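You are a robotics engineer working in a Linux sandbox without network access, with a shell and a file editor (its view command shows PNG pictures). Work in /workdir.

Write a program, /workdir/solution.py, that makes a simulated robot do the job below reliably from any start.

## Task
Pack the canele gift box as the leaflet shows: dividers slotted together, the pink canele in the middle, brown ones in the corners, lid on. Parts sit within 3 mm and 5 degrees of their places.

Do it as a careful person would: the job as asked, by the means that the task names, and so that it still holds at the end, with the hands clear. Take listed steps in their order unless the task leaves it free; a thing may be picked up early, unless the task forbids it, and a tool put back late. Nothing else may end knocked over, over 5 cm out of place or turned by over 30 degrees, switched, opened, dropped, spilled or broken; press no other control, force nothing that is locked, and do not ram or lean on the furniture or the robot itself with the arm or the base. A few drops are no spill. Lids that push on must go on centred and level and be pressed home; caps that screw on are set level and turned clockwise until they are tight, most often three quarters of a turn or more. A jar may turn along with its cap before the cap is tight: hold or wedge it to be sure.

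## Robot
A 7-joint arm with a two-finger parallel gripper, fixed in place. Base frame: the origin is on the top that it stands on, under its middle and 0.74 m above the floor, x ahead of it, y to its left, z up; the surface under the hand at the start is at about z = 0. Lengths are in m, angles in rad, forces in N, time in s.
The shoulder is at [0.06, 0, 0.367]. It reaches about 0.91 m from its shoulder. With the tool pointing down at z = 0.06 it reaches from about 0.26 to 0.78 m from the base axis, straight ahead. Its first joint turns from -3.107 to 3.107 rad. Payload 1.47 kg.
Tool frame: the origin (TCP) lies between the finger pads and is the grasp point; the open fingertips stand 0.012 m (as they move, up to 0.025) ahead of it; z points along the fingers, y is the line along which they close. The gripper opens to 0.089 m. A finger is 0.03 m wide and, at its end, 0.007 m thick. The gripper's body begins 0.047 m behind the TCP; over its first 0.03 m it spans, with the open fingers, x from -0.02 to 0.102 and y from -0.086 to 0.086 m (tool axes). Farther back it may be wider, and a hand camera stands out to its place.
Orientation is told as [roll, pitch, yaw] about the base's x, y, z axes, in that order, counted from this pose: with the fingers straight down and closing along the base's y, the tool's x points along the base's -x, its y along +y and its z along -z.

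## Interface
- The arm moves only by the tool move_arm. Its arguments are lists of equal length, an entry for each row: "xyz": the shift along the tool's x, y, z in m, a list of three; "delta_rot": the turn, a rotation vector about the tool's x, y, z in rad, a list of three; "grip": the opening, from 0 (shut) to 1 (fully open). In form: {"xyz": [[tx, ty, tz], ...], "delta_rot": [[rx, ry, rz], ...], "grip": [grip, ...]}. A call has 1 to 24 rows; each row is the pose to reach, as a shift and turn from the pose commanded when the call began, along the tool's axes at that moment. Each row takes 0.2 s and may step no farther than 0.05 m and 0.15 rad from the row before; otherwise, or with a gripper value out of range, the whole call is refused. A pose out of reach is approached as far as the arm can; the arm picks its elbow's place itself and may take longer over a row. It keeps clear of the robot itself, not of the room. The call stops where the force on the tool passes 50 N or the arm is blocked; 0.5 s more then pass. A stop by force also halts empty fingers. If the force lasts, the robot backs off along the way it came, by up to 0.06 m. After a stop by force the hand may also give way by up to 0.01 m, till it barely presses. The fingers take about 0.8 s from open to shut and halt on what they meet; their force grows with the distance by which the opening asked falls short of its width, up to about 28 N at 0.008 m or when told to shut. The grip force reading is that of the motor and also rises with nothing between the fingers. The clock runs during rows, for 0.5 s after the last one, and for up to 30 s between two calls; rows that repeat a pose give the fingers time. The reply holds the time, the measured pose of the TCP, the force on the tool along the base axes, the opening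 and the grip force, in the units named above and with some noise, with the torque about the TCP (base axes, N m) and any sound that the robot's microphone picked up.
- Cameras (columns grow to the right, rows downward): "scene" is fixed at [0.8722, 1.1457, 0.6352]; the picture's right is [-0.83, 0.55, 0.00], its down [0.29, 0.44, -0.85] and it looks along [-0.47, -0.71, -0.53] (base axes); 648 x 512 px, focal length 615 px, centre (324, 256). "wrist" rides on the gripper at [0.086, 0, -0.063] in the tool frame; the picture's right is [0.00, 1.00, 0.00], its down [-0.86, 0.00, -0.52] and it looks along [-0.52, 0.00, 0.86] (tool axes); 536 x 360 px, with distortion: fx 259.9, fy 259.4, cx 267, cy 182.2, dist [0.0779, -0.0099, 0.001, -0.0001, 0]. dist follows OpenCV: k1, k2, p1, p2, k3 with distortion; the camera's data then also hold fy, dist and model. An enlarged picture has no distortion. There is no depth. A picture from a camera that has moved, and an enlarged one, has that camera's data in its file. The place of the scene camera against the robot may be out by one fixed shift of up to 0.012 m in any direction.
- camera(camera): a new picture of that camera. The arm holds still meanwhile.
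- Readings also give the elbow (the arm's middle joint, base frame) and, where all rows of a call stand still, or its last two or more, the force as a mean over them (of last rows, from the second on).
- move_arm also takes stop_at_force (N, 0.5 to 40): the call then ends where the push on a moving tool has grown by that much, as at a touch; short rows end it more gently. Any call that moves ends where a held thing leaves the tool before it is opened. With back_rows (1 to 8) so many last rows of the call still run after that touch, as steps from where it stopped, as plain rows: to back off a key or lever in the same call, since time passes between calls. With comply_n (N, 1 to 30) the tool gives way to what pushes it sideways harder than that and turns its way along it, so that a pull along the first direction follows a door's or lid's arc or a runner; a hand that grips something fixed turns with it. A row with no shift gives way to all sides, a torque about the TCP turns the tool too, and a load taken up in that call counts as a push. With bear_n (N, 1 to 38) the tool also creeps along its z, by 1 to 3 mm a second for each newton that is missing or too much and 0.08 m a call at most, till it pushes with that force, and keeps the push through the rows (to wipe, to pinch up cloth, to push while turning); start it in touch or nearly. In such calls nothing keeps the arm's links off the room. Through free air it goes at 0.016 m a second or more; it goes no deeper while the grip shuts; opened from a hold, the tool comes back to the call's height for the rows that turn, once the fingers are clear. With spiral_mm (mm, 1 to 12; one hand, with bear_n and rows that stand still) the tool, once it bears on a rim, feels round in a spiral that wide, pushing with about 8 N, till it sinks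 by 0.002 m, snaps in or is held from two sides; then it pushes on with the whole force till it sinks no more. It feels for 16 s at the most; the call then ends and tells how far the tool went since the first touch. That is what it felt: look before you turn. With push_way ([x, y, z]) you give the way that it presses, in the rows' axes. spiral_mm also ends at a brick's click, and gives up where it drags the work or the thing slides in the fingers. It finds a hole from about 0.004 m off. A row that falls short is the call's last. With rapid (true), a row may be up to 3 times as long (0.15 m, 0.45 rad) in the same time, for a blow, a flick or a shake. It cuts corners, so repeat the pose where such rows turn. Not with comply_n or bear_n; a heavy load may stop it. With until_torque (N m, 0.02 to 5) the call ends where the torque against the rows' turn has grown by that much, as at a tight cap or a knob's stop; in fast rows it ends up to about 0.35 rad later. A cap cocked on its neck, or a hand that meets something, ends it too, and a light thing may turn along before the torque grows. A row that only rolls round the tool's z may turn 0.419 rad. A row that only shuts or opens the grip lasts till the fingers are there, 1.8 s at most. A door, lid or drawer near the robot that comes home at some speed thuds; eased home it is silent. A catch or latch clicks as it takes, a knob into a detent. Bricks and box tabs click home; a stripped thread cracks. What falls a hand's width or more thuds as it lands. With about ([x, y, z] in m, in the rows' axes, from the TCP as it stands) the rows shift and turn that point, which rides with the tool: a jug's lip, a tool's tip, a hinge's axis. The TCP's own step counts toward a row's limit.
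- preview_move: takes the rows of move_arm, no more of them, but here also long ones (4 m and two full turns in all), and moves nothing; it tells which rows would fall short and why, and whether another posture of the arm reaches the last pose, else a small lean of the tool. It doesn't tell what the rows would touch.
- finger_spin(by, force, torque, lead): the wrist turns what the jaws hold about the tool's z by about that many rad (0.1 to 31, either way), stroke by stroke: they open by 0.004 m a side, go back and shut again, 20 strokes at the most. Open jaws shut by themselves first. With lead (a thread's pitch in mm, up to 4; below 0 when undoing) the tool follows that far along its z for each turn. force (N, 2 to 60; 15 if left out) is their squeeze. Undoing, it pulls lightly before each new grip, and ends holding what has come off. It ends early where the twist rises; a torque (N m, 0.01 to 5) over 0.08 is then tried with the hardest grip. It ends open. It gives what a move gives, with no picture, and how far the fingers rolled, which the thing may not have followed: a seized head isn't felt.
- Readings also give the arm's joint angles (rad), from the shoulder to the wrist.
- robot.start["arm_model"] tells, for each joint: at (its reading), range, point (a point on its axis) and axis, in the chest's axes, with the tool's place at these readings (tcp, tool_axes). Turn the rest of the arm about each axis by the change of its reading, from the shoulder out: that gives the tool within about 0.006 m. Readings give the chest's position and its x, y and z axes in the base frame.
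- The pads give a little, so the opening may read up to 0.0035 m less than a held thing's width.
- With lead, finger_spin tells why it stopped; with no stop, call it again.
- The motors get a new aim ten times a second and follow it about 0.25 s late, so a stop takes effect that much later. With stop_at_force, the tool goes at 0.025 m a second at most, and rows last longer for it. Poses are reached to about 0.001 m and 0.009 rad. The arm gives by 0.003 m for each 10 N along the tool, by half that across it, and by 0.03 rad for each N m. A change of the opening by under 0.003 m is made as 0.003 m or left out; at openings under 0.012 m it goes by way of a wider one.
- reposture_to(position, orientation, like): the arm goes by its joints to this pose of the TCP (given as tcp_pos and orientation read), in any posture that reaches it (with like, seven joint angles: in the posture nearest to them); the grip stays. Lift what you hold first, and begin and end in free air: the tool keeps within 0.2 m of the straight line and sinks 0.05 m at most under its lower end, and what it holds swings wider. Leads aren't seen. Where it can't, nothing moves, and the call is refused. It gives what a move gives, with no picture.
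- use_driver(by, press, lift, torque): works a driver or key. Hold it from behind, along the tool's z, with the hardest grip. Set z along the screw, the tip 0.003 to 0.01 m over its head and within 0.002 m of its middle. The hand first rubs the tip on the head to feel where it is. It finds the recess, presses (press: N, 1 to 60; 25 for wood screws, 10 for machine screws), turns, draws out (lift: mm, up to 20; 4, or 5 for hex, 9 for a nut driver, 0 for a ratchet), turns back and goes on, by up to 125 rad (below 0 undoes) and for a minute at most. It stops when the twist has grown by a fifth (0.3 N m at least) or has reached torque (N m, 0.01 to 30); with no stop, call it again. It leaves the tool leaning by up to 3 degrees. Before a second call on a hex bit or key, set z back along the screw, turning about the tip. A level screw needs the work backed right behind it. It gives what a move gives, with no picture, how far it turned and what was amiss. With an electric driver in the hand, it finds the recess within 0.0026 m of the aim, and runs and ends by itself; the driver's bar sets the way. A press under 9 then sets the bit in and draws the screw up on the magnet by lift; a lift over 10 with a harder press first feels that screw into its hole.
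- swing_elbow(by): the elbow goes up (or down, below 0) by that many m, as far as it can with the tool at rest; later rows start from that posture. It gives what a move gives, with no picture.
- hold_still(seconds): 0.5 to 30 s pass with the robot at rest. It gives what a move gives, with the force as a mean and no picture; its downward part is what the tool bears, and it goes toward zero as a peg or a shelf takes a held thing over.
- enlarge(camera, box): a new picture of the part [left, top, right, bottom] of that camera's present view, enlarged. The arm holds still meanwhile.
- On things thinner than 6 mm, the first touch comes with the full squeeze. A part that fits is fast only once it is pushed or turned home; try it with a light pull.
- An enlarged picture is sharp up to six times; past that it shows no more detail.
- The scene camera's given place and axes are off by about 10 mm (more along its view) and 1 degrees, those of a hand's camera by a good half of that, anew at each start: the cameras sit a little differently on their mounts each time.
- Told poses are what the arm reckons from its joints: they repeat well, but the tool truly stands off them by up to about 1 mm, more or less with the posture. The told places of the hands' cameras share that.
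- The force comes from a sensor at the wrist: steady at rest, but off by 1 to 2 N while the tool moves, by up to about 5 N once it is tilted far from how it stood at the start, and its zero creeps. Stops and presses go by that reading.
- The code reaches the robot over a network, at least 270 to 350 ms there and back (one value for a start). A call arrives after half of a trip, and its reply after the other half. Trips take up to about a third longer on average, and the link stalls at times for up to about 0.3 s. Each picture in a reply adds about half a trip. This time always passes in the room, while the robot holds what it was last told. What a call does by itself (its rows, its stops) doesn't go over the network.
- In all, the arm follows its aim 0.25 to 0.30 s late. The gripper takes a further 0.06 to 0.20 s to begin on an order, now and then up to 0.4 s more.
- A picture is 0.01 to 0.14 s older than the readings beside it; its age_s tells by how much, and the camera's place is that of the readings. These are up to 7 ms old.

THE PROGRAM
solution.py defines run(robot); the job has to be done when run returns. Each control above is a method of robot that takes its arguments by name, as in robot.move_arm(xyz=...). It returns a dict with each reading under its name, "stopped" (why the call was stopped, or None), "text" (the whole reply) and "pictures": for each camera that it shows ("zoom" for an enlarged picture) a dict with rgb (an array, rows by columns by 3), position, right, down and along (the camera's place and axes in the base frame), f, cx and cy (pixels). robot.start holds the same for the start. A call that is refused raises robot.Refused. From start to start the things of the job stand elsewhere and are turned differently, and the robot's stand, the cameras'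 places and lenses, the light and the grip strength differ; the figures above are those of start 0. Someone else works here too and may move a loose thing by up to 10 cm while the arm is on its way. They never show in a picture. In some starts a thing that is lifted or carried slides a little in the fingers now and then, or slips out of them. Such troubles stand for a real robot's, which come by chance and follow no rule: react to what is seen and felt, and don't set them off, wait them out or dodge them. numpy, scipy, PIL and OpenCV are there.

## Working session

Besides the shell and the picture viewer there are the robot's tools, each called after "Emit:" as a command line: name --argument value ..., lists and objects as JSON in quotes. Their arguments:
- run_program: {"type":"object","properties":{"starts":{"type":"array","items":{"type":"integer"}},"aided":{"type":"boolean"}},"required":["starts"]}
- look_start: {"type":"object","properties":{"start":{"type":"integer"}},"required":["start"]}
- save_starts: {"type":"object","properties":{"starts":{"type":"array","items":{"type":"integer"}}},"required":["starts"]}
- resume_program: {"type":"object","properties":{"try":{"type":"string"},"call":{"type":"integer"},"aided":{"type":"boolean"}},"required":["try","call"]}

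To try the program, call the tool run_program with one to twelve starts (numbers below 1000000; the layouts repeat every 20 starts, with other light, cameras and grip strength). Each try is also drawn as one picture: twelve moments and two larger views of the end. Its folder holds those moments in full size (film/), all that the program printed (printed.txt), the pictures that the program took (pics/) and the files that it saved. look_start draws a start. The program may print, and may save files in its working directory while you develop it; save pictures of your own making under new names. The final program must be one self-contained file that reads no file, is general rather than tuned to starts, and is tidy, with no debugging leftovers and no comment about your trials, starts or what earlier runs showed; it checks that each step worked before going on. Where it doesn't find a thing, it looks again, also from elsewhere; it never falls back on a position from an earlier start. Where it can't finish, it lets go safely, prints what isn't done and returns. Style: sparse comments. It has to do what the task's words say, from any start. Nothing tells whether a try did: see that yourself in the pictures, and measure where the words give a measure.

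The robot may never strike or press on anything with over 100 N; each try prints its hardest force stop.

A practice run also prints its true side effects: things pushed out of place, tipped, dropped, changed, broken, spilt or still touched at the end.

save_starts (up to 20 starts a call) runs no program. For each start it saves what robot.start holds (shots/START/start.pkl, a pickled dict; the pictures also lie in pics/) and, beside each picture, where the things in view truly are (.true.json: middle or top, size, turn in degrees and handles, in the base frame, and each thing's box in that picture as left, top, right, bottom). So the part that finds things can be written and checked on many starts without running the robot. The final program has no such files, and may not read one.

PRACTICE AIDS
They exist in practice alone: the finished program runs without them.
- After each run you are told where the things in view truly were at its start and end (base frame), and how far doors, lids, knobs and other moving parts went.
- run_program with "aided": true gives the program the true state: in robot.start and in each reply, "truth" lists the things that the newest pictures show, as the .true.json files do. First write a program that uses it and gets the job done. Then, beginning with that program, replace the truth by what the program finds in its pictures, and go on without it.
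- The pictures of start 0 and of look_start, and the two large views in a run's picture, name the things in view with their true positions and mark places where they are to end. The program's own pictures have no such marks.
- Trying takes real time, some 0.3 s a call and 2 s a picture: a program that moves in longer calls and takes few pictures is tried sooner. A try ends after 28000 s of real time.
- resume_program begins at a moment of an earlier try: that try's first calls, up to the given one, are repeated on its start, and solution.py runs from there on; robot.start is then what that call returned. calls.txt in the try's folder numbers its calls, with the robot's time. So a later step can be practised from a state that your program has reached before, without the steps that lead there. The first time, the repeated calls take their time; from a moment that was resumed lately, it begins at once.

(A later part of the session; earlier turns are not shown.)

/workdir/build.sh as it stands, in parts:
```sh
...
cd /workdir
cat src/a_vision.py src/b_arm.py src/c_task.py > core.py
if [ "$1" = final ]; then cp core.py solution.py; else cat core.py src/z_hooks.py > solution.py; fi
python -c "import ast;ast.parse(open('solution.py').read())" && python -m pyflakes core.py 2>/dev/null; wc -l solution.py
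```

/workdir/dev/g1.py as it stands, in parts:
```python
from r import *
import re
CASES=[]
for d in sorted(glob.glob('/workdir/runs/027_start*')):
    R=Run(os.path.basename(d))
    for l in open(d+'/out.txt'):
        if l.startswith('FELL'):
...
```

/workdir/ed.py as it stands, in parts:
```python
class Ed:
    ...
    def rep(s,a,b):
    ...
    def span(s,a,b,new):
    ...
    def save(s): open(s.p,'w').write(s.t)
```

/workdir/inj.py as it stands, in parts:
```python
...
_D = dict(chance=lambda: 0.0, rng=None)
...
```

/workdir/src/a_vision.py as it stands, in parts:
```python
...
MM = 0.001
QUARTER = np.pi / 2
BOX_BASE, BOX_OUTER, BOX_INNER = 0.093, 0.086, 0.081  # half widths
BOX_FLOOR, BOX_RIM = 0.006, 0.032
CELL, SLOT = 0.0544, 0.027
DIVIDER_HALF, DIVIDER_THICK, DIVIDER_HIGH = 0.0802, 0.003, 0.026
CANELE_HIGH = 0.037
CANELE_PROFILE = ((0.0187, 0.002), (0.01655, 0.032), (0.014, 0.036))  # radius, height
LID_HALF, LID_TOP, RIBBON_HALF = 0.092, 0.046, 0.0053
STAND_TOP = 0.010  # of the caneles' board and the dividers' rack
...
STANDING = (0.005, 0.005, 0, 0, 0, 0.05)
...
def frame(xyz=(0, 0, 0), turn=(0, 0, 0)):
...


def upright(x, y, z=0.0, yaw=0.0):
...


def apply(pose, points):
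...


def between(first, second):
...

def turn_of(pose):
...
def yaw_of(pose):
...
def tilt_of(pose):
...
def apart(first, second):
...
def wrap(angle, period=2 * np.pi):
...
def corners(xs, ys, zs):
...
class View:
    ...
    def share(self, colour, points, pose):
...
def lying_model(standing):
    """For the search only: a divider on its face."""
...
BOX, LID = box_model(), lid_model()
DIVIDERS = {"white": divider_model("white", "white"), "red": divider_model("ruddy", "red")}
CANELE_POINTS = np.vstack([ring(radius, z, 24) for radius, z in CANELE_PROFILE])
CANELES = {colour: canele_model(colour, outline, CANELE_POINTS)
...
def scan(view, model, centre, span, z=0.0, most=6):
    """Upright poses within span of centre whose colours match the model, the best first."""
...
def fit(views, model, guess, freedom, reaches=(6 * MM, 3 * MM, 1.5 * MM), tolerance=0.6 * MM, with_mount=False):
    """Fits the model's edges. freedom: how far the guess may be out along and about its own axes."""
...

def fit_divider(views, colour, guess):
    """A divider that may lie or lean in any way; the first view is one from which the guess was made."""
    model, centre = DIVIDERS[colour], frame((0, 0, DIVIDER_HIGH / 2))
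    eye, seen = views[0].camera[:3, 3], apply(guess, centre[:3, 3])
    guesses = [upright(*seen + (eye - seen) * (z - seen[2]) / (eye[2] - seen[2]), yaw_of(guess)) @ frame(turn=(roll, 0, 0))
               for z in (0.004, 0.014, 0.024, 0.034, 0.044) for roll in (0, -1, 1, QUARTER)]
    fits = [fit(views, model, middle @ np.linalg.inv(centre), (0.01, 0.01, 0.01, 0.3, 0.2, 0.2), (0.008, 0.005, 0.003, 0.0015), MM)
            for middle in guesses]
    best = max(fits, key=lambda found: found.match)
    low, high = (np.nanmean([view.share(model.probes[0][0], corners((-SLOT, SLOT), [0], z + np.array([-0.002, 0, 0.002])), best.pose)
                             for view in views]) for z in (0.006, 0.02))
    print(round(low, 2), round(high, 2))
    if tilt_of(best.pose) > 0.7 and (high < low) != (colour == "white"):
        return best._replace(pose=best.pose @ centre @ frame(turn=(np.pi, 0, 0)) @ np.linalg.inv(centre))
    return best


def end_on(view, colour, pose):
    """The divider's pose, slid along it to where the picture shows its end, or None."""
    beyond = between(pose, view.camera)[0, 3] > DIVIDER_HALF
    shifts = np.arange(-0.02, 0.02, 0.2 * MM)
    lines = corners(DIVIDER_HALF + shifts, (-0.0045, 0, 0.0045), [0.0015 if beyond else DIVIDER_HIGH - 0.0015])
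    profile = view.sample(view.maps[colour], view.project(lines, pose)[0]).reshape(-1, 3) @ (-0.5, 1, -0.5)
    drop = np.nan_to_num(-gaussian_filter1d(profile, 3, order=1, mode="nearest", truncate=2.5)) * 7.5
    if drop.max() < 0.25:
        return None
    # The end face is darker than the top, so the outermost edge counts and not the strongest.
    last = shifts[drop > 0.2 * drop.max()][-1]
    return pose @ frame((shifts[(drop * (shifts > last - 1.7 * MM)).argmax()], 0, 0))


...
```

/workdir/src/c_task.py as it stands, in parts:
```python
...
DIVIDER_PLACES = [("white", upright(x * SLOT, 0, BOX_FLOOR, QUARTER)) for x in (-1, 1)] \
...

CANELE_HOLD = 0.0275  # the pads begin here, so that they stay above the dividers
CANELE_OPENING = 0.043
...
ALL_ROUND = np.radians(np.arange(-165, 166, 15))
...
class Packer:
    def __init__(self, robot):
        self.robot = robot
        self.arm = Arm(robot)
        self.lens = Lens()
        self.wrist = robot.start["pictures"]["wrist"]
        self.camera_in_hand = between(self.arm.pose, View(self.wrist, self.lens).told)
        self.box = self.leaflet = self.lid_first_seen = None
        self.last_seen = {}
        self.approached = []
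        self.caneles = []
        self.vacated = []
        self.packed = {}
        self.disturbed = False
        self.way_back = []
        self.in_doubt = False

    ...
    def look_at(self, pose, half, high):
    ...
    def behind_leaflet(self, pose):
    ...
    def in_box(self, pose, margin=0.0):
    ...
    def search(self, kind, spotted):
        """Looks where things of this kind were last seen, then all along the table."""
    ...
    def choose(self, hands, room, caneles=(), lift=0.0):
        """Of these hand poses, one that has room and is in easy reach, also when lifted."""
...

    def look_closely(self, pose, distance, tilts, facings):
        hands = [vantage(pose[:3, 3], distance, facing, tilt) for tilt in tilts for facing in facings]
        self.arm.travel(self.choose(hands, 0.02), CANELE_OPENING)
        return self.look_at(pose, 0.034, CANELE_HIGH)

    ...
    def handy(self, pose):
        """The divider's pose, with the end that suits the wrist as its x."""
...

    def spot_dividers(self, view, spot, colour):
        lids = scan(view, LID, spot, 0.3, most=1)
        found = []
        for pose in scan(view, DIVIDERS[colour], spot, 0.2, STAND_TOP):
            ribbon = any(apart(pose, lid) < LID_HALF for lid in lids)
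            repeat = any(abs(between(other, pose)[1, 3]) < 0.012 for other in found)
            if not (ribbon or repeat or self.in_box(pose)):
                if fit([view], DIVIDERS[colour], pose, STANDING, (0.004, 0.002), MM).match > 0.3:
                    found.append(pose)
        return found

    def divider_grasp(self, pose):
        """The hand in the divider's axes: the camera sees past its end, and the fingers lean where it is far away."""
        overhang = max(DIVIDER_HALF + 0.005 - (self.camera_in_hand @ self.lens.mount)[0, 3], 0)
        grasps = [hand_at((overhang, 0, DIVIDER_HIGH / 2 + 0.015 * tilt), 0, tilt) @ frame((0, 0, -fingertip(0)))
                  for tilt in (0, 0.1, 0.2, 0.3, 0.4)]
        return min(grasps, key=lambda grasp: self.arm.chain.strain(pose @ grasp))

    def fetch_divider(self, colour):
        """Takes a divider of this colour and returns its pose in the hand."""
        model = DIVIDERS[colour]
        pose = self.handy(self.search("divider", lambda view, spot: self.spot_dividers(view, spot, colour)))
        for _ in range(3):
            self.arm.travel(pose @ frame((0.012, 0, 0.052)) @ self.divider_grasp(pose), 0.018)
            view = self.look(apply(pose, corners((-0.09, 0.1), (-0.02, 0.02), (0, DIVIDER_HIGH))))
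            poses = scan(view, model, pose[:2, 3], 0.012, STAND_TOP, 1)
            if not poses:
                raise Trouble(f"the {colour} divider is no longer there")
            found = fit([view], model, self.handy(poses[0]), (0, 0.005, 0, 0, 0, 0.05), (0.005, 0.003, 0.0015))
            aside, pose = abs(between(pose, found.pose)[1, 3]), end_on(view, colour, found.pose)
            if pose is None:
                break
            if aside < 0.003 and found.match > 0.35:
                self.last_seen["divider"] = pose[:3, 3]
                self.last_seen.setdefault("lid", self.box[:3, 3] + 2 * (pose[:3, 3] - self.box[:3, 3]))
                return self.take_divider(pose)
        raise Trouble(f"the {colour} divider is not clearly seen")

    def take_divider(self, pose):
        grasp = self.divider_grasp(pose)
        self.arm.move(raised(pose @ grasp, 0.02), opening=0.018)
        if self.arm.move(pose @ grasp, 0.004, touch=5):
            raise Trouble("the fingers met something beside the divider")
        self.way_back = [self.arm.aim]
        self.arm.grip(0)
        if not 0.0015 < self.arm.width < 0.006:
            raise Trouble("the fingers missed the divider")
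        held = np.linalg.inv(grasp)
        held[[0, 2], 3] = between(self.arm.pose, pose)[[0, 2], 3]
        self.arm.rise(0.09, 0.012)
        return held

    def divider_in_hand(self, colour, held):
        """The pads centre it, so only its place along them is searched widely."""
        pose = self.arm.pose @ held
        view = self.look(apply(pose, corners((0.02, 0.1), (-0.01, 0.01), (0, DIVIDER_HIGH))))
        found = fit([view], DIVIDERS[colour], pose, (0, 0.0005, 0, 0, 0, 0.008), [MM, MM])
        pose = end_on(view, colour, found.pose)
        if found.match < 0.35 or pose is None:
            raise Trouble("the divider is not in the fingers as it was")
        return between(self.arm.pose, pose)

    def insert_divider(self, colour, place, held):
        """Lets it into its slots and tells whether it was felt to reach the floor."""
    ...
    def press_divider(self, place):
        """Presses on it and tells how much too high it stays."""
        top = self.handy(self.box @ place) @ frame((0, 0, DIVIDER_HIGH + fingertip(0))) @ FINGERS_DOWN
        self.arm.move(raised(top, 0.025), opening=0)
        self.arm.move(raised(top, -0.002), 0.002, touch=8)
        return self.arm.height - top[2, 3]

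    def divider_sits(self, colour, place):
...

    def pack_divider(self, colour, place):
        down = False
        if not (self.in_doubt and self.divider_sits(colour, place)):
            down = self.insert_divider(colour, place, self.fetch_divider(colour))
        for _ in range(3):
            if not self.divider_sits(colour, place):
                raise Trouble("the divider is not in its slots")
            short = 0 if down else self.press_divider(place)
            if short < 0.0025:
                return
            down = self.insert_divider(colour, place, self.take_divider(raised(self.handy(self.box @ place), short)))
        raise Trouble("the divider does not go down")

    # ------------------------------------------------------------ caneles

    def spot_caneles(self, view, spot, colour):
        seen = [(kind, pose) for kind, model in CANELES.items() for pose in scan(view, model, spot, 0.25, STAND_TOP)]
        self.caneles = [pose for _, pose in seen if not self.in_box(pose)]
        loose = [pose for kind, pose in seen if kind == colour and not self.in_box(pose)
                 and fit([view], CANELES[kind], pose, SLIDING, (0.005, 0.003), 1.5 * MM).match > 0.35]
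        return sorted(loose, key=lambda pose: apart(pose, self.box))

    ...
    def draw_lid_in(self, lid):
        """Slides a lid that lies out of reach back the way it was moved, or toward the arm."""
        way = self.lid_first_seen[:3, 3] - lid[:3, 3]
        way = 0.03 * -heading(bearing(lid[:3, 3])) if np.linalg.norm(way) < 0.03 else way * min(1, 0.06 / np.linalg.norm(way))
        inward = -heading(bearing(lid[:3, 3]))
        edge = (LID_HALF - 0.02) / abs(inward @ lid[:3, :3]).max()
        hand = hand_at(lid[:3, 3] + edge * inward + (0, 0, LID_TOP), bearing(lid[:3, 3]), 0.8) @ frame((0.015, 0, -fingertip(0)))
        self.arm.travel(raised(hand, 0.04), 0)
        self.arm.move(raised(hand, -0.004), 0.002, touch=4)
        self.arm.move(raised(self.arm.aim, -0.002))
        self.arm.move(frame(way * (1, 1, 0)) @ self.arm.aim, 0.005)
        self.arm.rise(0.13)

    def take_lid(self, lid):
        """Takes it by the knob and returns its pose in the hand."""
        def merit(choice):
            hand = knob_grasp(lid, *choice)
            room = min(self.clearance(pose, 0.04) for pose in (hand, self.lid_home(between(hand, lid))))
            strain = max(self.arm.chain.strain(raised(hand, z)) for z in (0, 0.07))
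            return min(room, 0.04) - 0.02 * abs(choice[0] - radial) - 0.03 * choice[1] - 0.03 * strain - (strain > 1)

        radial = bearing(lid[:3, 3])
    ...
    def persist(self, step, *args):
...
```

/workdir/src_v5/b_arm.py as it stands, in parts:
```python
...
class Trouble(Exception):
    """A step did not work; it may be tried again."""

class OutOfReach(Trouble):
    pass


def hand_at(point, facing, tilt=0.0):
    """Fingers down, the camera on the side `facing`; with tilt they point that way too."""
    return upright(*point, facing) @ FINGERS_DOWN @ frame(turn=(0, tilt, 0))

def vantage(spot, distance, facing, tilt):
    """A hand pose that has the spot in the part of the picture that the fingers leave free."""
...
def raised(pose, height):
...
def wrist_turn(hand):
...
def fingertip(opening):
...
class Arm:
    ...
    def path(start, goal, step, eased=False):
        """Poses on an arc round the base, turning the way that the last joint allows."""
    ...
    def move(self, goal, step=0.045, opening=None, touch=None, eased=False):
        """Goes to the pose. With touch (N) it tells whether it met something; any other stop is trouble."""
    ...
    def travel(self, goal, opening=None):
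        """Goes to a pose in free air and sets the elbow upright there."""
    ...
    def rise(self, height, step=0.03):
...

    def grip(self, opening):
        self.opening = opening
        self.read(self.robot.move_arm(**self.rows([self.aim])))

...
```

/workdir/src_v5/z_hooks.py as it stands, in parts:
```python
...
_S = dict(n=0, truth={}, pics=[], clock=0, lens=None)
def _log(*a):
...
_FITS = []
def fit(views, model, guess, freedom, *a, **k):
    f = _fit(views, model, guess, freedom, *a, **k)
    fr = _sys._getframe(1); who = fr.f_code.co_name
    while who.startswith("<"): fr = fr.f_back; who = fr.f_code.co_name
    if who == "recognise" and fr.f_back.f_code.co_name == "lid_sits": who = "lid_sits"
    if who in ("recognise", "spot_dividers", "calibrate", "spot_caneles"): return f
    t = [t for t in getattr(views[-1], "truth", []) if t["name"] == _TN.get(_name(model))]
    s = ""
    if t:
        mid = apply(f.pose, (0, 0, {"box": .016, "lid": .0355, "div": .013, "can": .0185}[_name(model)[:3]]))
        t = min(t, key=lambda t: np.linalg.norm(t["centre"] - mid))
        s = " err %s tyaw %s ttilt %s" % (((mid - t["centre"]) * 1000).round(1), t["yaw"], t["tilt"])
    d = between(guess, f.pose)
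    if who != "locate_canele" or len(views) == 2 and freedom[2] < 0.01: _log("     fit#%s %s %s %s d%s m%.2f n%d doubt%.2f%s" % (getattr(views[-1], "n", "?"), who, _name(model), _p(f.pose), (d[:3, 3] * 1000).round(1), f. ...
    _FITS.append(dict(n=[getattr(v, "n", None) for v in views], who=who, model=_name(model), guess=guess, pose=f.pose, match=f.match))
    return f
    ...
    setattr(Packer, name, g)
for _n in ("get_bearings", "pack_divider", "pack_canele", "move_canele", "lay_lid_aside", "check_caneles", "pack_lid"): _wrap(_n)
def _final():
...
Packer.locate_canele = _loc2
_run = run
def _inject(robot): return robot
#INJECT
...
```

```bash
cd /workdir && python - <<'EOF'
from ed import Ed
e=Ed('src/a_vision.py')
e.span('def fit_divider(','def end_on(','''def fit_divider(views, colour, guess):
    """Fits a divider that may stand, lean or lie; its notches tell which edge is its top."""
    model, middle = DIVIDERS[colour], frame((0, 0, DIVIDER_HIGH / 2))
    guesses = [upright(*guess[:2, 3], z, yaw_of(guess)) @ frame((0, y, 0), (roll, 0, 0)) @ np.linalg.inv(middle)
               for z in (0.004, 0.014, 0.024, 0.034, 0.044) for y in (-0.005, 0.005) for roll in (0, -1, 1, QUARTER)]
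    best = max((fit(views, model, pose, (0.01, 0.01, 0.01, 0.3, 0.2, 0.2), (0.008, 0.005, 0.003, 0.0015), MM)
                for pose in guesses), key=lambda found: found.match)
    low, high = (np.nansum([view.share(colour, corners((-SLOT, SLOT), [0], (z - 0.002, z, z + 0.002)), best.pose)
                            for view in views]) for z in (0.006, 0.02))
    if tilt_of(best.pose) > LEANING and (high < low) != (colour == "white"):
        return best._replace(pose=best.pose @ middle @ frame(turn=(np.pi, 0, 0)) @ np.linalg.inv(middle))
    return best


''')
e.rep('''CANELE_HIGH = 0.037''','''LEANING = 0.75  # a divider that is tilted further counts as lying
CANELE_HIGH = 0.037''')
e.rep('''CANELE_POINTS = np''','''LYING_DIVIDERS = {colour: lying_model(model) for colour, model in DIVIDERS.items()}
CANELE_POINTS = np''')
e.save()
e=Ed('src/b_arm.py')
e.rep('''class OutOfReach(Trouble):
    pass
''','''class OutOfReach(Trouble):
    pass


class Blocked(Trouble):
    pass
''')
e.rep('''    def grip(self, opening):''','''    def slide(self, hand, way):
        """Drags what the shut fingers meet at this pose."""
        self.travel(raised(hand, 0.04), 0)
        self.move(raised(hand, 0.015))
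        self.move(raised(hand, -0.006), 0.002, touch=4)
        self.move(raised(self.aim, -0.002))
        self.move(frame(way * (1, 1, 0)) @ self.aim, 0.005)
        self.rise(0.13)

    def grip(self, opening):''')
e.save()
e=Ed('src/c_task.py')
e.span('''        self.arm.travel(raised(hand, 0.04), 0)
        self.arm.move(raised(hand, -0.004)''','''    def take_lid''','''        self.arm.slide(hand, way)

''')
e.rep('''CANELE_HOLD = 0.0275''','''# A fallen divider is laid across a corner of the box, where a finger gets under it.
ON_ITS_FACE = frame((0, DIVIDER_HIGH / 2, 0), (QUARTER, 0, 0))
ACROSS_CORNER = upright(0.04, -0.04, BOX_RIM + DIVIDER_THICK / 2, QUARTER / 2)

CANELE_HOLD = 0.0275''')
e.rep('''    def look_closely(self, pose, distance, tilts, facings):
        hands = [vantage(pose[:3, 3], distance, facing, tilt) for tilt in tilts for facing in facings]
        self.arm.travel(self.choose(hands, 0.02), CANELE_OPENING)
        return''','''    def turn_to(self, spot, distance, tilts, facings):
        hands = [vantage(spot, distance, facing, tilt) for tilt in tilts for facing in facings]
        self.arm.travel(self.choose(hands, 0.02), CANELE_OPENING)

    def look_closely(self, pose, distance, tilts, facings):
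        self.turn_to(pose[:3, 3], distance, tilts, facings)
        return''')
e.span('''    def spot_dividers(''','''    def divider_grasp''','''    def spot_dividers(self, view, spot, colour, models):
        """Those of this colour that are not packed yet."""
        lids = scan(view, LID, spot, 0.3, most=1)
        packed = [self.box @ place for kind, place in self.slotted if kind == colour]
        found = []
        for pose in (pose for model in models for pose in scan(view, model[colour], spot, 0.2, STAND_TOP)):
            ribbon = any(apart(pose, lid) < LID_HALF for lid in lids)
            offsets = [between(other, pose) for other in found + packed]
            repeat = any(abs(offset[1, 3]) < 0.014 and abs(offset[1, 0]) < 0.15 for offset in offsets)
            if not (ribbon or repeat or self.behind_leaflet(pose)):
                found.append(pose)
        return found

    def racked_dividers(self, view, spot, colour):
        return [pose for pose in self.spot_dividers(view, spot, colour, [DIVIDERS]) if not self.in_box(pose)
                and fit([view], DIVIDERS[colour], pose, STANDING, (0.004, 0.002), MM).match > 0.3]

''')
e.rep('''lambda view, spot: self.spot_dividers(view, spot, colour)))''','''lambda view, spot: self.racked_dividers(view, spot, colour)))''')
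e.rep('''                self.last_seen.setdefault("lid"''','''                self.last_seen["loose divider"] = (pose[:3, 3] + self.box[:3, 3]) / 2
                self.last_seen.setdefault("lid"''')
e.span('''    def take_divider(self, pose):''','''        self.way_back = [self.arm.aim]''','''    def take_divider(self, pose, opening=0.018, dip=0.0):
        """Takes it by its faces. With dip, the fingers come in that much lower and lift it into the pose."""
        grasp = self.divider_grasp(pose)
        self.arm.move(raised(pose @ frame((0, 0, 0.02 + dip)) @ grasp, -dip), opening=opening)
        if self.arm.move(raised(pose @ grasp, -dip), 0.004, touch=5):
            raise Blocked("the fingers met something beside the divider")
        self.arm.rise(self.arm.aim[2, 3] + dip, 0.003)
''')
e.rep('''    def divider_in_hand(''','''    def locate_divider(self, colour):
        """The loose one that is nearest to the box, however it lies."""
        def nearest(view, spot):
            poses = self.spot_dividers(view, spot, colour, [LYING_DIVIDERS, DIVIDERS])
            return sorted(poses, key=lambda pose: apart(pose, self.box))[:1]

        guess = self.search("loose divider", nearest)
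        views = []
        for aside in (-0.075, 0.075):
            self.turn_to(apply(guess, (0, aside, 0)), 0.25, [0.35], self.outward + ALL_ROUND)
            views.append(self.look_at(guess, 0.1, DIVIDER_HIGH))
        found = fit_divider(views, colour, guess)
        if found.match < 0.5:
            raise Trouble(f"the {colour} divider is not clearly seen")
        return found.pose

    def lay_across_corner(self, face):
        """Takes a lying divider by its long edges. face is at its middle, with its top edge toward -y."""
        grasp = hand_at((0, 0, fingertip(0.03) - DIVIDER_THICK), 0)
        skew = wrist_turn(face) - np.clip(wrist_turn(face), -2.75, 2.75)
        hand = face @ upright(0, 0, 0, -skew) @ grasp
        self.arm.travel(hand @ frame((0, 0, -0.05)), 0.033 + 0.03 * abs(skew))
        self.arm.move(hand @ frame((0, 0, -0.012)), 0.02)
        if self.arm.move(hand, 0.0015, touch=3):
            if self.arm.height > hand[2, 3] + 0.0035:
                raise Blocked("the fingers met something beside the divider")
            self.arm.move(raised(self.arm.aim, 0.5 * MM))
        self.way_back = [self.arm.aim]
        self.arm.grip(DIVIDER_HIGH - 0.004)
        if not self.arm.holding:
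            raise Blocked("the fingers missed the divider's edges")
        goal = self.box @ ACROSS_CORNER @ grasp
        self.arm.rise(0.09, 0.01)
        self.arm.travel(raised(goal, 0.03))
        self.arm.move(raised(goal, -0.002), 0.002, touch=3)
        self.arm.grip(0.034)
        self.arm.rise(0.09, 0.01)

    def drag_divider(self, pose):
        """Slides it lengthwise from beside the box to where the fingers have room."""
        middle = apply(pose, (0, 0, DIVIDER_HIGH / 2))
        along = pose[:3, 0] * np.sign(pose[:3, 0] @ self.box[:3, 0])
        distance = BOX_BASE + 0.025 - (middle - self.box[:3, 3]) @ self.box[:3, 0]
        if self.in_box(pose, -0.01) or distance < 0.01:
            raise Trouble("there is no room for the fingers beside the divider")
        top = middle + 0.035 * along + (0, 0, fingertip(0) + DIVIDER_HIGH / 2 * abs(pose[2, 2]))
        self.arm.slide(hand_at(top, np.arctan2(along[1], along[0])), distance * along)

    def recover_divider(self, colour):
        """Takes a divider that may have fallen and returns its pose in the hand."""
        for _ in range(5):
            pose = self.locate_divider(colour)
            face = pose @ upright(0, 0, 0, np.pi * (pose[2, 1] < 0)) @ np.linalg.inv(ON_ITS_FACE)
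            if abs(face[2, 1]) < 0.21:
                face = face @ frame(turn=(-face[2, 1], 0, 0))
            offset = between(self.box @ ACROSS_CORNER, face)
            try:
                if tilt_of(pose) < LEANING:
                    pose = self.handy(pose)
                    self.arm.travel(raised(pose @ self.divider_grasp(pose), 0.05), 0.009)
                    return self.take_divider(pose, 0.009)
                if np.linalg.norm(offset[:3, 3]) < 0.01 and np.linalg.norm(turn_of(offset)) < 0.25:
                    pose = face @ ON_ITS_FACE @ frame(turn=(-QUARTER / 2, 0, 0))
                    self.arm.travel(raised(pose @ self.divider_grasp(pose), 0.05), 0.027)
                    return self.take_divider(pose, 0.027, 0.013)
                self.lay_across_corner(face)
            except Blocked:
                self.arm.rise(0.09, 0.01)
                self.drag_divider(pose)
        raise Trouble(f"the {colour} divider does not lie where it can be taken")

    def divider_in_hand(''')
e.span('''    def pack_divider(''','''    # ------------------------------------------------------------ caneles''','''    def pack_divider(self, colour, place):
        if not (self.in_doubt and self.divider_sits(colour, place) and self.press_divider(place)):
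            held = self.recover_divider(colour) if self.in_doubt else self.fetch_divider(colour)
            down = self.insert_divider(colour, place, held)
            if not (self.divider_sits(colour, place) and (down or self.press_divider(place))):
                raise Trouble("the divider is not down in its slots")
        self.slotted.append((colour, place))

''')
e.rep('''"""Presses on it and tells how much too high it stays."""''','''"""Presses on it and tells whether it is down."""''')
e.rep('''        return self.arm.height - top[2, 3]
''','''        down = self.arm.height < top[2, 3] + 0.0025
        self.arm.rise(0.09)
        return down
''')
e.rep('''        self.packed = {}
''','''        self.slotted = []
        self.packed = {}
''')
e.save()
e=Ed('src/z_hooks.py')
e.rep('''if who in ("recognise", "spot_dividers",''','''if who in ("recognise", "racked_dividers", "fit_divider",''')
e.rep('''"move_canele", "lay_lid_aside",''','''"move_canele", "lay_lid_aside", "lay_across_corner", "drag_divider",''')
e.rep('''_run = run
''','''_fd = fit_divider
def fit_divider(views, colour, guess):
    f = _fd(views, colour, guess); mid = apply(f.pose, (0, 0, .013)); T = [t for t in _S["truth"] if t["name"] == "box divider"]
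    t = min(T, key=lambda t: np.linalg.norm(t["centre"] - mid)) if T else None
    _FITS.append(dict(n=[v.n for v in views], who="fit_divider", model="div-" + colour, guess=guess, pose=f.pose, match=f.match))
    b = apply(np.linalg.inv(_S["pics"][-1]["box"]), mid) * 1000
    _log("   DIVIDER", colour, b.round(), "yaw %.0f tilt %.0f m%.2f" % (np.degrees(wrap(yaw_of(f.pose) - yaw_of(_S["pics"][-1]["box"]))), np.degrees(tilt_of(f.pose)), f.match), t and ("err", ((mid - t["centre"]) * 1000).round(1), "tilt", t["tilt"]))
    return f
_run = run
''')
e.save()
EOF
./build.sh; cd dev; cat > g3.py <<'EOF'
from g1 import *
rng=np.random.default_rng(0)
for R,ns,c,t in CASES:
    if len(ns)<3: continue
    w=R.view(ns[0]); spot=apply(w.box,(0,0.1,0))
    G=[g for m in (LYING_DIVIDERS,DIVIDERS) for g in scan(w,m[c],spot,0.2,STAND_TOP)]
    g=[g for g in G if np.linalg.norm(g[:2,3]-t['centre'][:2])<0.015 and abs(wrap(yaw_of(g)-np.radians(t['yaw']),np.pi))<0.15][0]
    V=[R.view(n) for n in (ns[1],ns[-1])]
    for d in ((0,0),(0.005,0.007),(-0.005,-0.007)):
        f=fit_divider(V,c,g@frame((*d,0))); mid=apply(f.pose,(0,0,.013))
        print(os.path.basename(R.dir)[4:],c,t['tilt'],'m%.2f err'%f.match,((mid-t['centre'])*1000).round(1),'tilt %.0f'%np.degrees(tilt_of(f.pose)),'dyaw %.1f'%(wrap(yaw_of(f.pose)-np.radians(t['yaw']),np.pi)*57.3),end=' | ')
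    print()
EOF
python g3.py | sed 's/| start[0-9]* [a-z]* [0-9]*/|/g'
```

```text
1625 solution.py
start22 white 90 m0.95 err [0.2 0.1 0.1] tilt 81 dyaw 0.4 | m0.95 err [0.2 0.1 0.1] tilt 80 dyaw 0.4 | m0.95 err [0.2 0.1 0.1] tilt 80 dyaw 0.4 | 
start24 red 90 m0.98 err [-0.3  0.3 -1.3] tilt 90 dyaw 0.2 | m0.98 err [-0.3  0.3 -1.3] tilt 90 dyaw 0.2 | m0.98 err [-0.3  0.3 -1.3] tilt 90 dyaw 0.2 | 
start24 red 74 m0.97 err [-0.5  0.3 -1.5] tilt 73 dyaw 0.2 | m0.97 err [-0.5  0.3 -1.5] tilt 73 dyaw 0.2 | m0.97 err [-0.5  0.3 -1.5] tilt 73 dyaw 0.2 | 
start26 white 0 m0.74 err [-0.3 -1.3  0.5] tilt 1 dyaw -0.1 | m0.74 err [-0.3 -1.3  0.5] tilt 1 dyaw -0.1 | m0.74 err [-0.3 -1.3  0.5] tilt 1 dyaw -0.1 | 
start26 red 90 m0.99 err [-0.6 -0.8 -0.8] tilt 90 dyaw -0.5 | m0.99 err [-0.6 -0.8 -0.8] tilt 90 dyaw -0.5 | m0.99 err [-0.6 -0.8 -0.8] tilt 90 dyaw -0.5 | 
start28 white 102 m0.99 err [0.  0.1 0.8] tilt 102 dyaw 0.0 | m0.99 err [0.  0.1 0.8] tilt 102 dyaw 0.0 | m0.98 err [0.  0.1 0.8] tilt 102 dyaw 0.0 | 
start32 red 90 m0.97 err [-0.2  0.1 -0.8] tilt 88 dyaw 0.1 | m0.97 err [-0.2  0.1 -0.8] tilt 88 dyaw 0.1 | m0.98 err [-0.2  0.  -0.8] tilt 89 dyaw 0.2 | 
start32 red 75 m0.81 err [-1.3 -0.2  0.3] tilt 74 dyaw 0.3 | m0.80 err [-1.2 -0.2  0.2] tilt 74 dyaw 0.3 | m0.81 err [-1.2 -0.2  0.2] tilt 74 dyaw 0.3 | 
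start33 white 93 m0.83 err [ 1.   0.5 -0.5] tilt 98 dyaw -0.3 | m0.84 err [ 1.   0.4 -0.6] tilt 97 dyaw -0.3 | m0.81 err [ 0.9  0.4 -0.6] tilt 98 dyaw -0.3 | 
start34 white 0 m0.73 err [ 3.8 -3.   1.7] tilt 25 dyaw 0.2 | m0.72 err [0.  0.2 0.7] tilt 1 dyaw 0.2 | m0.73 err [ 3.8 -3.   1.7] tilt 25 dyaw 0.2 | 
start34 red 0 m0.87 err [ 1.5 -0.1  0.2] tilt 1 dyaw 0.1 | m0.85 err [ 1.4 -0.   0.5] tilt 1 dyaw 0.2 | m0.87 err [ 1.4 -0.1  0.2] tilt 1 dyaw 0.1 | 
start37 red 90 m0.91 err [ 0.7  0.1 -1. ] tilt 92 dyaw -0.2 | m0.91 err [ 0.7  0.1 -1. ] tilt 93 dyaw -0.2 | m0.92 err [ 0.7  0.  -0.9] tilt 93 dyaw -0.2 | 
start39 white 90 m0.78 err [ 0.6 -0.2 -0.3] tilt 84 dyaw 0.5 | m0.78 err [ 0.6 -0.2 -0.2] tilt 83 dyaw 0.5 | m0.78 err [ 0.6 -0.2 -0.2] tilt 83 dyaw 0.5 | 
start39 white 74 m0.92 err [0.7 0.  0.8] tilt 70 dyaw -0.4 | m0.92 err [0.7 0.  0.8] tilt 70 dyaw -0.4 | m0.92 err [0.7 0.  0.8] tilt 70 dyaw -0.4 | 
start43 white 11 m0.82 err [0.1 0.7 0.2] tilt 11 dyaw -0.4 | m0.82 err [0.1 0.8 0.3] tilt 11 dyaw -0.4 | m0.82 err [0.1 0.7 0.2] tilt 11 dyaw -0.4 | 
start43 white 90 m0.79 err [-0.2  0.2 -0.2] tilt 95 dyaw -0.4 | m0.77 err [-0.1  0.1 -0.2] tilt 95 dyaw -0.4 | m0.80 err [-0.3  0.2 -0.1] tilt 93 dyaw -0.5 | 
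```

```bash
cd /workdir && sed -i 's/for aside in (-0.075, 0.075):/for aside in (-0.075, 0, 0.075):/' src/c_task.py && cat > sc3.py <<'EOF'
_fdv = Packer.fetch_divider
def _fdv2(self, colour):
    _D["chance"] = lambda: 0.0
    held = _fdv(self, colour)
    if _D["rng"].random() < 0.6: _D["chance"] = lambda: 1.0
    return held
Packer.fetch_divider = _fdv2
_lg = Packer.let_go
def _lg2(self):
    _D["chance"] = lambda: 0.0
    return _lg(self)
Packer.let_go = _lg2
_dih = Packer.divider_in_hand
def _dih2(self, *a):
    _D["chance"] = lambda: 0.0
    return _dih(self, *a)
Packer.divider_in_hand = _dih2
def _run(robot):
    P = Packer(robot); P.persist(P.get_bearings)
    try:
        for place in DIVIDER_PLACES: P.persist(P.pack_divider, *place)
        print("ALL IN")
    except Trouble as e: print("FAILED", e)
EOF
python inj.py sc3.py
```

```text
1625 solution.py
```

Emit:
run_program --starts '[20,22,24,26,32,39]' --aided true

```text
start 20: the program ran to its end; ended at 355 s after 208 calls; force stops 0; side effects: none; picture: runs/029_start20/film.png
truly, at the start (base frame, m): paulownia box middle [0.476, 0.33, 0.016], turned 98.0 degrees; box divider middle [0.493, 0.472, 0.023], turned -178.0 degrees; box divider middle [0.492, 0.506, 0.023], turned -178.0 degrees; box divider middle [0.491, 0.54, 0.023], turned -178.0 degrees; box divider middle [0.49, 0.574, 0.023], turned -178.0 degrees; plain canele middle [0.375, 0.005, 0.029], turned 90.0 degrees; plain canele middle [0.375, 0.08, 0.029], turned 107.0 degrees; plain canele middle [0.375, 0.155, 0.029], turned 124.0 degrees; plain canele middle [0.45, 0.005, 0.029], turned 141.0 degrees; matcha canele middle [0.45, 0.08, 0.029], turned 158.0 degrees; matcha canele middle [0.45,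 0.155, 0.029], turned 175.0 degrees; matcha canele middle [0.525, 0.005, 0.029], turned -168.0 degrees; matcha canele middle [0.525, 0.08, 0.029], turned -151.0 degrees; berry canele middle [0.525, 0.155, 0.029], turned -134.0 degrees; wooden box lid middle [0.396, 0.738, 0.036], turned 25.0 degrees; canele box leaflet middle [0.21, 0.372, 0.133], turned 90.0 degrees
truly, at the end (base frame, m): paulownia box middle [0.53, 0.358, 0.016], turned 88.0 degrees; box divider middle [0.518, 0.46, 0.015], turned -179.0 degrees; box divider middle [0.557, 0.357, 0.019], turned -92.0 degrees; box divider middle [0.529, 0.331, 0.019], turned 178.0 degrees; box divider middle [0.531, 0.385, 0.019], turned 178.0 degrees; plain canele middle [0.375, 0.005, 0.029], turned 90.0 degrees; plain canele middle [0.375, 0.08, 0.029], turned 107.0 degrees; plain canele middle [0.375, 0.155, 0.029], turned 124.0 degrees; plain canele middle [0.45, 0.005, 0.029], turned 141.0 degrees; matcha canele middle [0.45, 0.08, 0.029], turned 158.0 degrees; matcha canele middle [0.45, 0.155, 0.029], turned 175.0 degrees; matcha canele middle [0.525, 0.005, 0.029], turned -168.0 degrees; matcha canele middle [0.525, 0.08, 0.029], turned -151.0 degrees; berry canele middle [0.525, 0.155, 0.029], turned -134.0 degrees; wooden box lid middle [0.396, 0.738, 0.036], turned 25.0 degrees; divider board middle [0.491, 0.523, 0.01], turned 92.0 degrees
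DROP 46 4 19
T 46 pack_divider the move was stopped: the held thing left the tool (injected)
T 63 lay_across_corner the fingers met something beside the divider
DROP 106 9 13
T 106 pack_divider the move was stopped: the held thing left the tool (injected)
DROP 174 9 12
T 174 pack_divider the move was stopped: the held thing left the tool (injected)
ALL IN
off  calls 208

start 22: the program ran to its end; ended at 506 s after 307 calls; force stops 1, the hardest at 69 N; side effects: none; picture: runs/029_start22/film.png
truly, at the start (base frame, m): paulownia box middle [0.405, 0.371, 0.016], turned 90.0 degrees; box divider middle [0.42, 0.529, 0.023], turned -178.0 degrees; box divider middle [0.419, 0.563, 0.023], turned -178.0 degrees; box divider middle [0.418, 0.597, 0.023], turned -178.0 degrees; box divider middle [0.417, 0.631, 0.023], turned -178.0 degrees; plain canele middle [0.325, 0.055, 0.029], turned 90.0 degrees; plain canele middle [0.325, 0.13, 0.029], turned 107.0 degrees; plain canele middle [0.325, 0.205, 0.029], turned 124.0 degrees; plain canele middle [0.4, 0.055, 0.029], turned 141.0 degrees; matcha canele middle [0.4, 0.13, 0.029], turned 158.0 degrees; matcha canele middle [0.4, 0.205, 0.029], turned 175.0 degrees; matcha canele middle [0.443, -0.017, 0.019], turned -98.0 degrees; matcha canele middle [0.475, 0.13, 0.029], turned -151.0 degrees; berry canele middle [0.475, 0.205, 0.029], turned -134.0 degrees; wooden box lid middle [0.312, 0.791, 0.036], turned -15.0 degrees; canele board middle [0.4, 0.13, 0.005], turned 90.0 degrees
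truly, at the end (base frame, m): paulownia box middle [0.403, 0.367, 0.016], turned 90.0 degrees; box divider middle [0.376, 0.367, 0.019], turned -90.0 degrees; box divider middle [0.548, 0.52, 0.002], turned -169.0 degrees; box divider middle [0.463, 0.607, 0.023], turned -169.0 degrees; box divider middle [0.457, 0.64, 0.023], turned -169.0 degrees; plain canele middle [0.325, 0.055, 0.029], turned 90.0 degrees; plain canele middle [0.325, 0.13, 0.029], turned 107.0 degrees; plain canele middle [0.325, 0.205, 0.029], turned 124.0 degrees; plain canele middle [0.4, 0.055, 0.029], turned 141.0 degrees; matcha canele middle [0.4, 0.13, 0.029], turned 158.0 degrees; matcha canele middle [0.4, 0.205, 0.029], turned 175.0 degrees; matcha canele middle [0.443, -0.017, 0.019], turned -98.0 degrees; matcha canele middle [0.475, 0.13, 0.029], turned -151.0 degrees; berry canele middle [0.475, 0.205, 0.029], turned -134.0 degrees; wooden box lid middle [0.312, 0.791, 0.036], turned -15.0 degrees; divider board middle [0.467, 0.591, 0.01], turned 101.0 degrees
DROP 28 6 18
T 28 pack_divider the move was stopped: the held thing left the tool (injected)
T 44 lay_across_corner the move was stopped: stopped in row 2: the force on the tool passed its limit at 69 N (the readings are from after the stop); the commanded pose is now the measured one
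T 44 pack_divider the move was stopped: stopped in row 2: the force on the tool passed its limit at 69 N (the readings are from after the stop); the commanded pose is now the measured one
T 61 lay_across_corner the fingers met something beside the divider
T 81 lay_across_corner the fingers met something beside the divider
T 139 pack_divider no divider is to be seen
T 156 lay_across_corner the fingers met something beside the divider
T 181 lay_across_corner the fingers met something beside the divider
T 182 drag_divider there is no room for the fingers beside the divider
T 182 pack_divider there is no room for the fingers beside the divider
T 201 lay_across_corner the fingers met something beside the divider
T 202 drag_divider there is no room for the fingers beside the divider
T 202 pack_divider there is no room for the fingers beside the divider
T 221 lay_across_corner the fingers met something beside the divider
T 222 drag_divider there is no room for the fingers beside the divider
T 222 pack_divider there is no room for the fingers beside the divider
T 244 lay_across_corner the fingers met something beside the divider
T 245 drag_divider there is no room for the fingers beside the divider
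T 245 pack_divider there is no room for the fingers beside the divider
T 266 lay_across_corner the fingers met something beside the divider
T 267 drag_divider there is no room for the fingers beside the divider
T 267 pack_divider there is no room for the fingers beside the divider
T 304 lay_across_corner the fingers met something beside the divider
T 305 drag_divider there is no room for the fingers beside the divider
T 305 pack_divider there is no room for the fingers beside the divider
FAILED there is no room for the fingers beside the divider
off  calls 307

start 24: the program ran to its end; ended at 375 s after 222 calls; force stops 0; side effects: none; picture: runs/029_start24/film.png
truly, at the start (base frame, m): paulownia box middle [0.483, 0.333, 0.016], turned 82.0 degrees; box divider middle [0.45, 0.474, 0.023], turned -180.0 degrees; box divider middle [0.45, 0.508, 0.023], turned -180.0 degrees; box divider middle [0.45, 0.542, 0.023], turned -180.0 degrees; box divider middle [0.45, 0.576, 0.023], turned -180.0 degrees; plain canele middle [0.375, 0.005, 0.029], turned 90.0 degrees; plain canele middle [0.375, 0.08, 0.029], turned 107.0 degrees; plain canele middle [0.375, 0.155, 0.029], turned 124.0 degrees; plain canele middle [0.45, 0.005, 0.029], turned 141.0 degrees; matcha canele middle [0.45, 0.08, 0.029], turned 158.0 degrees; matcha canele middle [0.45, 0.155, 0.029], turned 175.0 degrees; matcha canele middle [0.49, -0.064, 0.019], turned -32.0 degrees; matcha canele middle [0.525, 0.08, 0.029], turned -151.0 degrees; berry canele middle [0.525, 0.155, 0.029], turned -134.0 degrees; wooden box lid middle [0.359, 0.737, 0.036], turned 91.0 degrees; canele box leaflet middle [0.214, 0.38, 0.133], turned 90.0 degrees
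truly, at the end (base frame, m): paulownia box middle [0.48, 0.302, 0.016], turned 86.0 degrees; box divider middle [0.507, 0.301, 0.019], turned -94.0 degrees; box divider middle [0.453, 0.305, 0.019], turned -94.0 degrees; box divider middle [0.564, 0.46, 0.002], turned -162.0 degrees; box divider middle [0.465, 0.585, 0.023], turned -169.0 degrees; plain canele middle [0.45, 0.005, 0.029], turned 141.0 degrees; matcha canele middle [0.45, 0.08, 0.029], turned 158.0 degrees; matcha canele middle [0.45, 0.155, 0.029], turned 175.0 degrees; matcha canele middle [0.49, -0.064, 0.019], turned -32.0 degrees; matcha canele middle [0.525, 0.08, 0.029], turned -151.0 degrees; berry canele middle [0.525, 0.155, 0.029], turned -134.0 degrees; wooden box lid middle [0.359, 0.737, 0.036], turned 91.0 degrees; divider board middle [0.474, 0.535, 0.01], turned 101.0 degrees; canele box leaflet middle [0.214, 0.38, 0.133], turned 90.0 degrees; canele board middle [0.45, 0.08, 0.005], turned 90.0 degrees
DROP 67 6 14
T 67 pack_divider the move was stopped: the held thing left the tool (injected)
T 83 lay_across_corner the fingers met something beside the divider
T 92 drag_divider the hand fell short of its goal
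T 92 pack_divider the hand fell short of its goal
T 113 lay_across_corner the fingers met something beside the divider
T 122 drag_divider the hand fell short of its goal
T 122 pack_divider the hand fell short of its goal
T 139 lay_across_corner the fingers met something beside the divider
T 149 drag_divider the hand fell short of its goal
T 149 pack_divider the hand fell short of its goal
T 166 lay_across_corner the fingers met something beside the divider
T 173 drag_divider the hand fell short of its goal
T 173 pack_divider the hand fell short of its goal
T 190 lay_across_corner the fingers met something beside the divider
T 197 drag_divider the hand fell short of its goal
T 197 pack_divider the hand fell short of its goal
T 213 lay_across_corner the fingers met something beside the divider
T 220 drag_divider the hand fell short of its goal
T 220 pack_divider the hand fell short of its goal
FAILED the hand fell short of its goal
off  calls 222

start 26: the program ran to its end; ended at 318 s after 179 calls; force stops 0; side effects: none; picture: runs/029_start26/film.png
truly, at the start (base frame, m): paulownia box middle [0.368, -0.415, 0.016], turned -1.0 degrees; box divider middle [0.524, -0.4, 0.023], turned 90.0 degrees; box divider middle [0.558, -0.4, 0.023], turned 90.0 degrees; box divider middle [0.592, -0.4, 0.023], turned 90.0 degrees; box divider middle [0.626, -0.4, 0.023], turned 90.0 degrees; plain canele middle [0.055, -0.325, 0.029], turned 0.0 degrees; plain canele middle [0.13, -0.325, 0.029], turned 17.0 degrees; plain canele middle [0.205, -0.325, 0.029], turned 34.0 degrees; plain canele middle [0.055, -0.4, 0.029], turned 51.0 degrees; matcha canele middle [0.13, -0.4, 0.029], turned 68.0 degrees; matcha canele middle [0.205, -0.4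, 0.029], turned 85.0 degrees; matcha canele middle [0.055, -0.475, 0.029], turned 102.0 degrees; matcha canele middle [0.13, -0.475, 0.029], turned 119.0 degrees; berry canele middle [0.205, -0.475, 0.029], turned 136.0 degrees; wooden box lid middle [0.753, -0.341, 0.036], turned -88.0 degrees; canele box leaflet middle [0.322, -0.159, 0.133], turned -1.0 degrees
truly, at the end (base frame, m): paulownia box middle [0.368, -0.415, 0.016], turned -1.0 degrees; box divider middle [0.525, -0.4, 0.023], turned 90.0 degrees; box divider middle [0.539, -0.401, 0.017], turned 90.0 degrees; box divider middle [0.592, -0.4, 0.023], turned 90.0 degrees; box divider middle [0.626, -0.4, 0.023], turned 90.0 degrees; plain canele middle [0.055, -0.325, 0.029], turned 0.0 degrees; plain canele middle [0.13, -0.325, 0.029], turned 17.0 degrees; plain canele middle [0.205, -0.325, 0.029], turned 34.0 degrees; plain canele middle [0.055, -0.4, 0.029], turned 51.0 degrees; matcha canele middle [0.13, -0.4, 0.029], turned 68.0 degrees; matcha canele middle [0.205, -0.4, 0.029], turned 85.0 degrees; matcha canele middle [0.055, -0.475, 0.029], turned 102.0 degrees; matcha canele middle [0.13, -0.475, 0.029], turned 119.0 degrees; berry canele middle [0.205, -0.475, 0.029], turned 136.0 degrees; wooden box lid middle [0.753, -0.341, 0.036], turned -88.0 degrees; divider board middle [0.575, -0.4, 0.01], turned 0.0 degrees
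DROP 29 3 18
T 29 pack_divider the move was stopped: the held thing left the tool (injected)
T 44 lay_across_corner the arm does not get there
T 44 pack_divider the arm does not get there
T 58 lay_across_corner the arm does not get there
T 58 pack_divider the arm does not get there
T 72 lay_across_corner the arm does not get there
T 72 pack_divider the arm does not get there
T 107 lay_across_corner the arm does not get there
T 107 pack_divider the arm does not get there
T 142 lay_across_corner the arm does not get there
T 142 pack_divider the arm does not get there
T 177 lay_across_corner the arm does not get there
T 177 pack_divider the arm does not get there
FAILED the arm does not get there
off  calls 179

start 32: the program ran to its end; ended at 219 s after 119 calls; force stops 0; side effects: none; picture: runs/029_start32/film.png
truly, at the start (base frame, m): paulownia box middle [0.455, 0.332, 0.016], turned 81.0 degrees; box divider middle [0.45, 0.474, 0.023], turned -180.0 degrees; box divider middle [0.45, 0.508, 0.023], turned -180.0 degrees; box divider middle [0.45, 0.542, 0.023], turned -180.0 degrees; box divider middle [0.45, 0.576, 0.023], turned -180.0 degrees; plain canele middle [0.375, 0.005, 0.029], turned 90.0 degrees; plain canele middle [0.375, 0.08, 0.029], turned 107.0 degrees; plain canele middle [0.375, 0.155, 0.029], turned 124.0 degrees; plain canele middle [0.45, 0.005, 0.029], turned 141.0 degrees; matcha canele middle [0.45, 0.08, 0.029], turned 158.0 degrees; matcha canele middle [0.46, 0.167, 0.029], turned 66.0 degrees; matcha canele middle [0.525, 0.005, 0.029], turned -168.0 degrees; matcha canele middle [0.525, 0.08, 0.029], turned -151.0 degrees; berry canele middle [0.525, 0.155, 0.029], turned -134.0 degrees;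 wooden box lid middle [0.433, 0.754, 0.036], turned 1.0 degrees; canele board middle [0.45, 0.08, 0.005], turned 90.0 degrees
truly, at the end (base frame, m): paulownia box middle [0.455, 0.334, 0.016], turned 81.0 degrees; box divider middle [0.429, 0.338, 0.019], turned -99.0 degrees; box divider middle [0.482, 0.329, 0.019], turned -99.0 degrees; box divider middle [0.451, 0.307, 0.019], turned 171.0 degrees; box divider middle [0.46, 0.36, 0.019], turned 171.0 degrees; plain canele middle [0.375, 0.005, 0.029], turned 90.0 degrees; plain canele middle [0.375, 0.08, 0.029], turned 107.0 degrees; plain canele middle [0.375, 0.155, 0.029], turned 124.0 degrees; plain canele middle [0.45, 0.005, 0.029], turned 141.0 degrees; matcha canele middle [0.45, 0.08, 0.029], turned 158.0 degrees; matcha canele middle [0.46, 0.167, 0.029], turned 66.0 degrees; matcha canele middle [0.525, 0.005, 0.029], turned -168.0 degrees; matcha canele middle [0.525, 0.08, 0.029], turned -151.0 degrees; berry canele middle [0.525, 0.155, 0.029], turned -134.0 degrees; wooden box lid middle [0.433, 0.754, 0.036], turned 1.0 degrees; canele box leaflet middle [0.217, 0.383, 0.133], turned 92.0 degrees
DROP 27 2 16
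T 27 pack_divider the move was stopped: the held thing left the tool (injected)
ALL IN
off  calls 119

start 39: the program ran to its end; ended at 242 s after 140 calls; force stops 0; side effects: none; picture: runs/029_start39/film.png
truly, at the start (base frame, m): paulownia box middle [0.326, 0.382, 0.016], turned 99.0 degrees; box divider middle [0.276, 0.535, 0.023], turned -177.0 degrees; box divider middle [0.274, 0.569, 0.023], turned -177.0 degrees; box divider middle [0.272, 0.603, 0.023], turned -177.0 degrees; box divider middle [0.27, 0.637, 0.023], turned -177.0 degrees; plain canele middle [0.225, 0.055, 0.029], turned 90.0 degrees; plain canele middle [0.225, 0.13, 0.029], turned 107.0 degrees; plain canele middle [0.225, 0.205, 0.029], turned 124.0 degrees; plain canele middle [0.3, 0.055, 0.029], turned 141.0 degrees; matcha canele middle [0.3, 0.13, 0.029], turned 158.0 degrees; matcha canele middle [0.3, 0.205, 0.029], turned 175.0 degrees; matcha canele middle [0.367, 0.02, 0.029], turned 115.0 degrees; matcha canele middle [0.375, 0.13, 0.029], turned -151.0 degrees; berry canele middle [0.375, 0.205, 0.029], turned -134.0 degrees; wooden box lid middle [0.227, 0.786, 0.036], turned 95.0 degrees; canele board middle [0.3, 0.13, 0.005], turned 90.0 degrees
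truly, at the end (base frame, m): paulownia box middle [0.326, 0.383, 0.016], turned 99.0 degrees; box divider middle [0.353, 0.388, 0.019], turned -81.0 degrees; box divider middle [0.299, 0.379, 0.019], turned -81.0 degrees; box divider middle [0.331, 0.357, 0.019], turned -171.0 degrees; box divider middle [0.321, 0.41, 0.019], turned -171.0 degrees; plain canele middle [0.225, 0.055, 0.029], turned 90.0 degrees; plain canele middle [0.225, 0.13, 0.029], turned 107.0 degrees; plain canele middle [0.225, 0.205, 0.029], turned 124.0 degrees; plain canele middle [0.3, 0.055, 0.029], turned 141.0 degrees; matcha canele middle [0.3, 0.13, 0.029], turned 158.0 degrees; matcha canele middle [0.3, 0.205, 0.029], turned 175.0 degrees; matcha canele middle [0.367, 0.02, 0.029], turned 115.0 degrees; matcha canele middle [0.375, 0.13, 0.029], turned -151.0 degrees; berry canele middle [0.375, 0.205, 0.029], turned -134.0 degrees; wooden box lid middle [0.227, 0.786, 0.036], turned 95.0 degrees; canele box leaflet middle [0.061, 0.431, 0.133], turned 91.0 degrees
DROP 27 16 19
T 27 pack_divider the move was stopped: the held thing left the tool (injected)
DROP 111 5 14
T 111 pack_divider the move was stopped: the held thing left the tool (injected)
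ALL IN
off  calls 140
```

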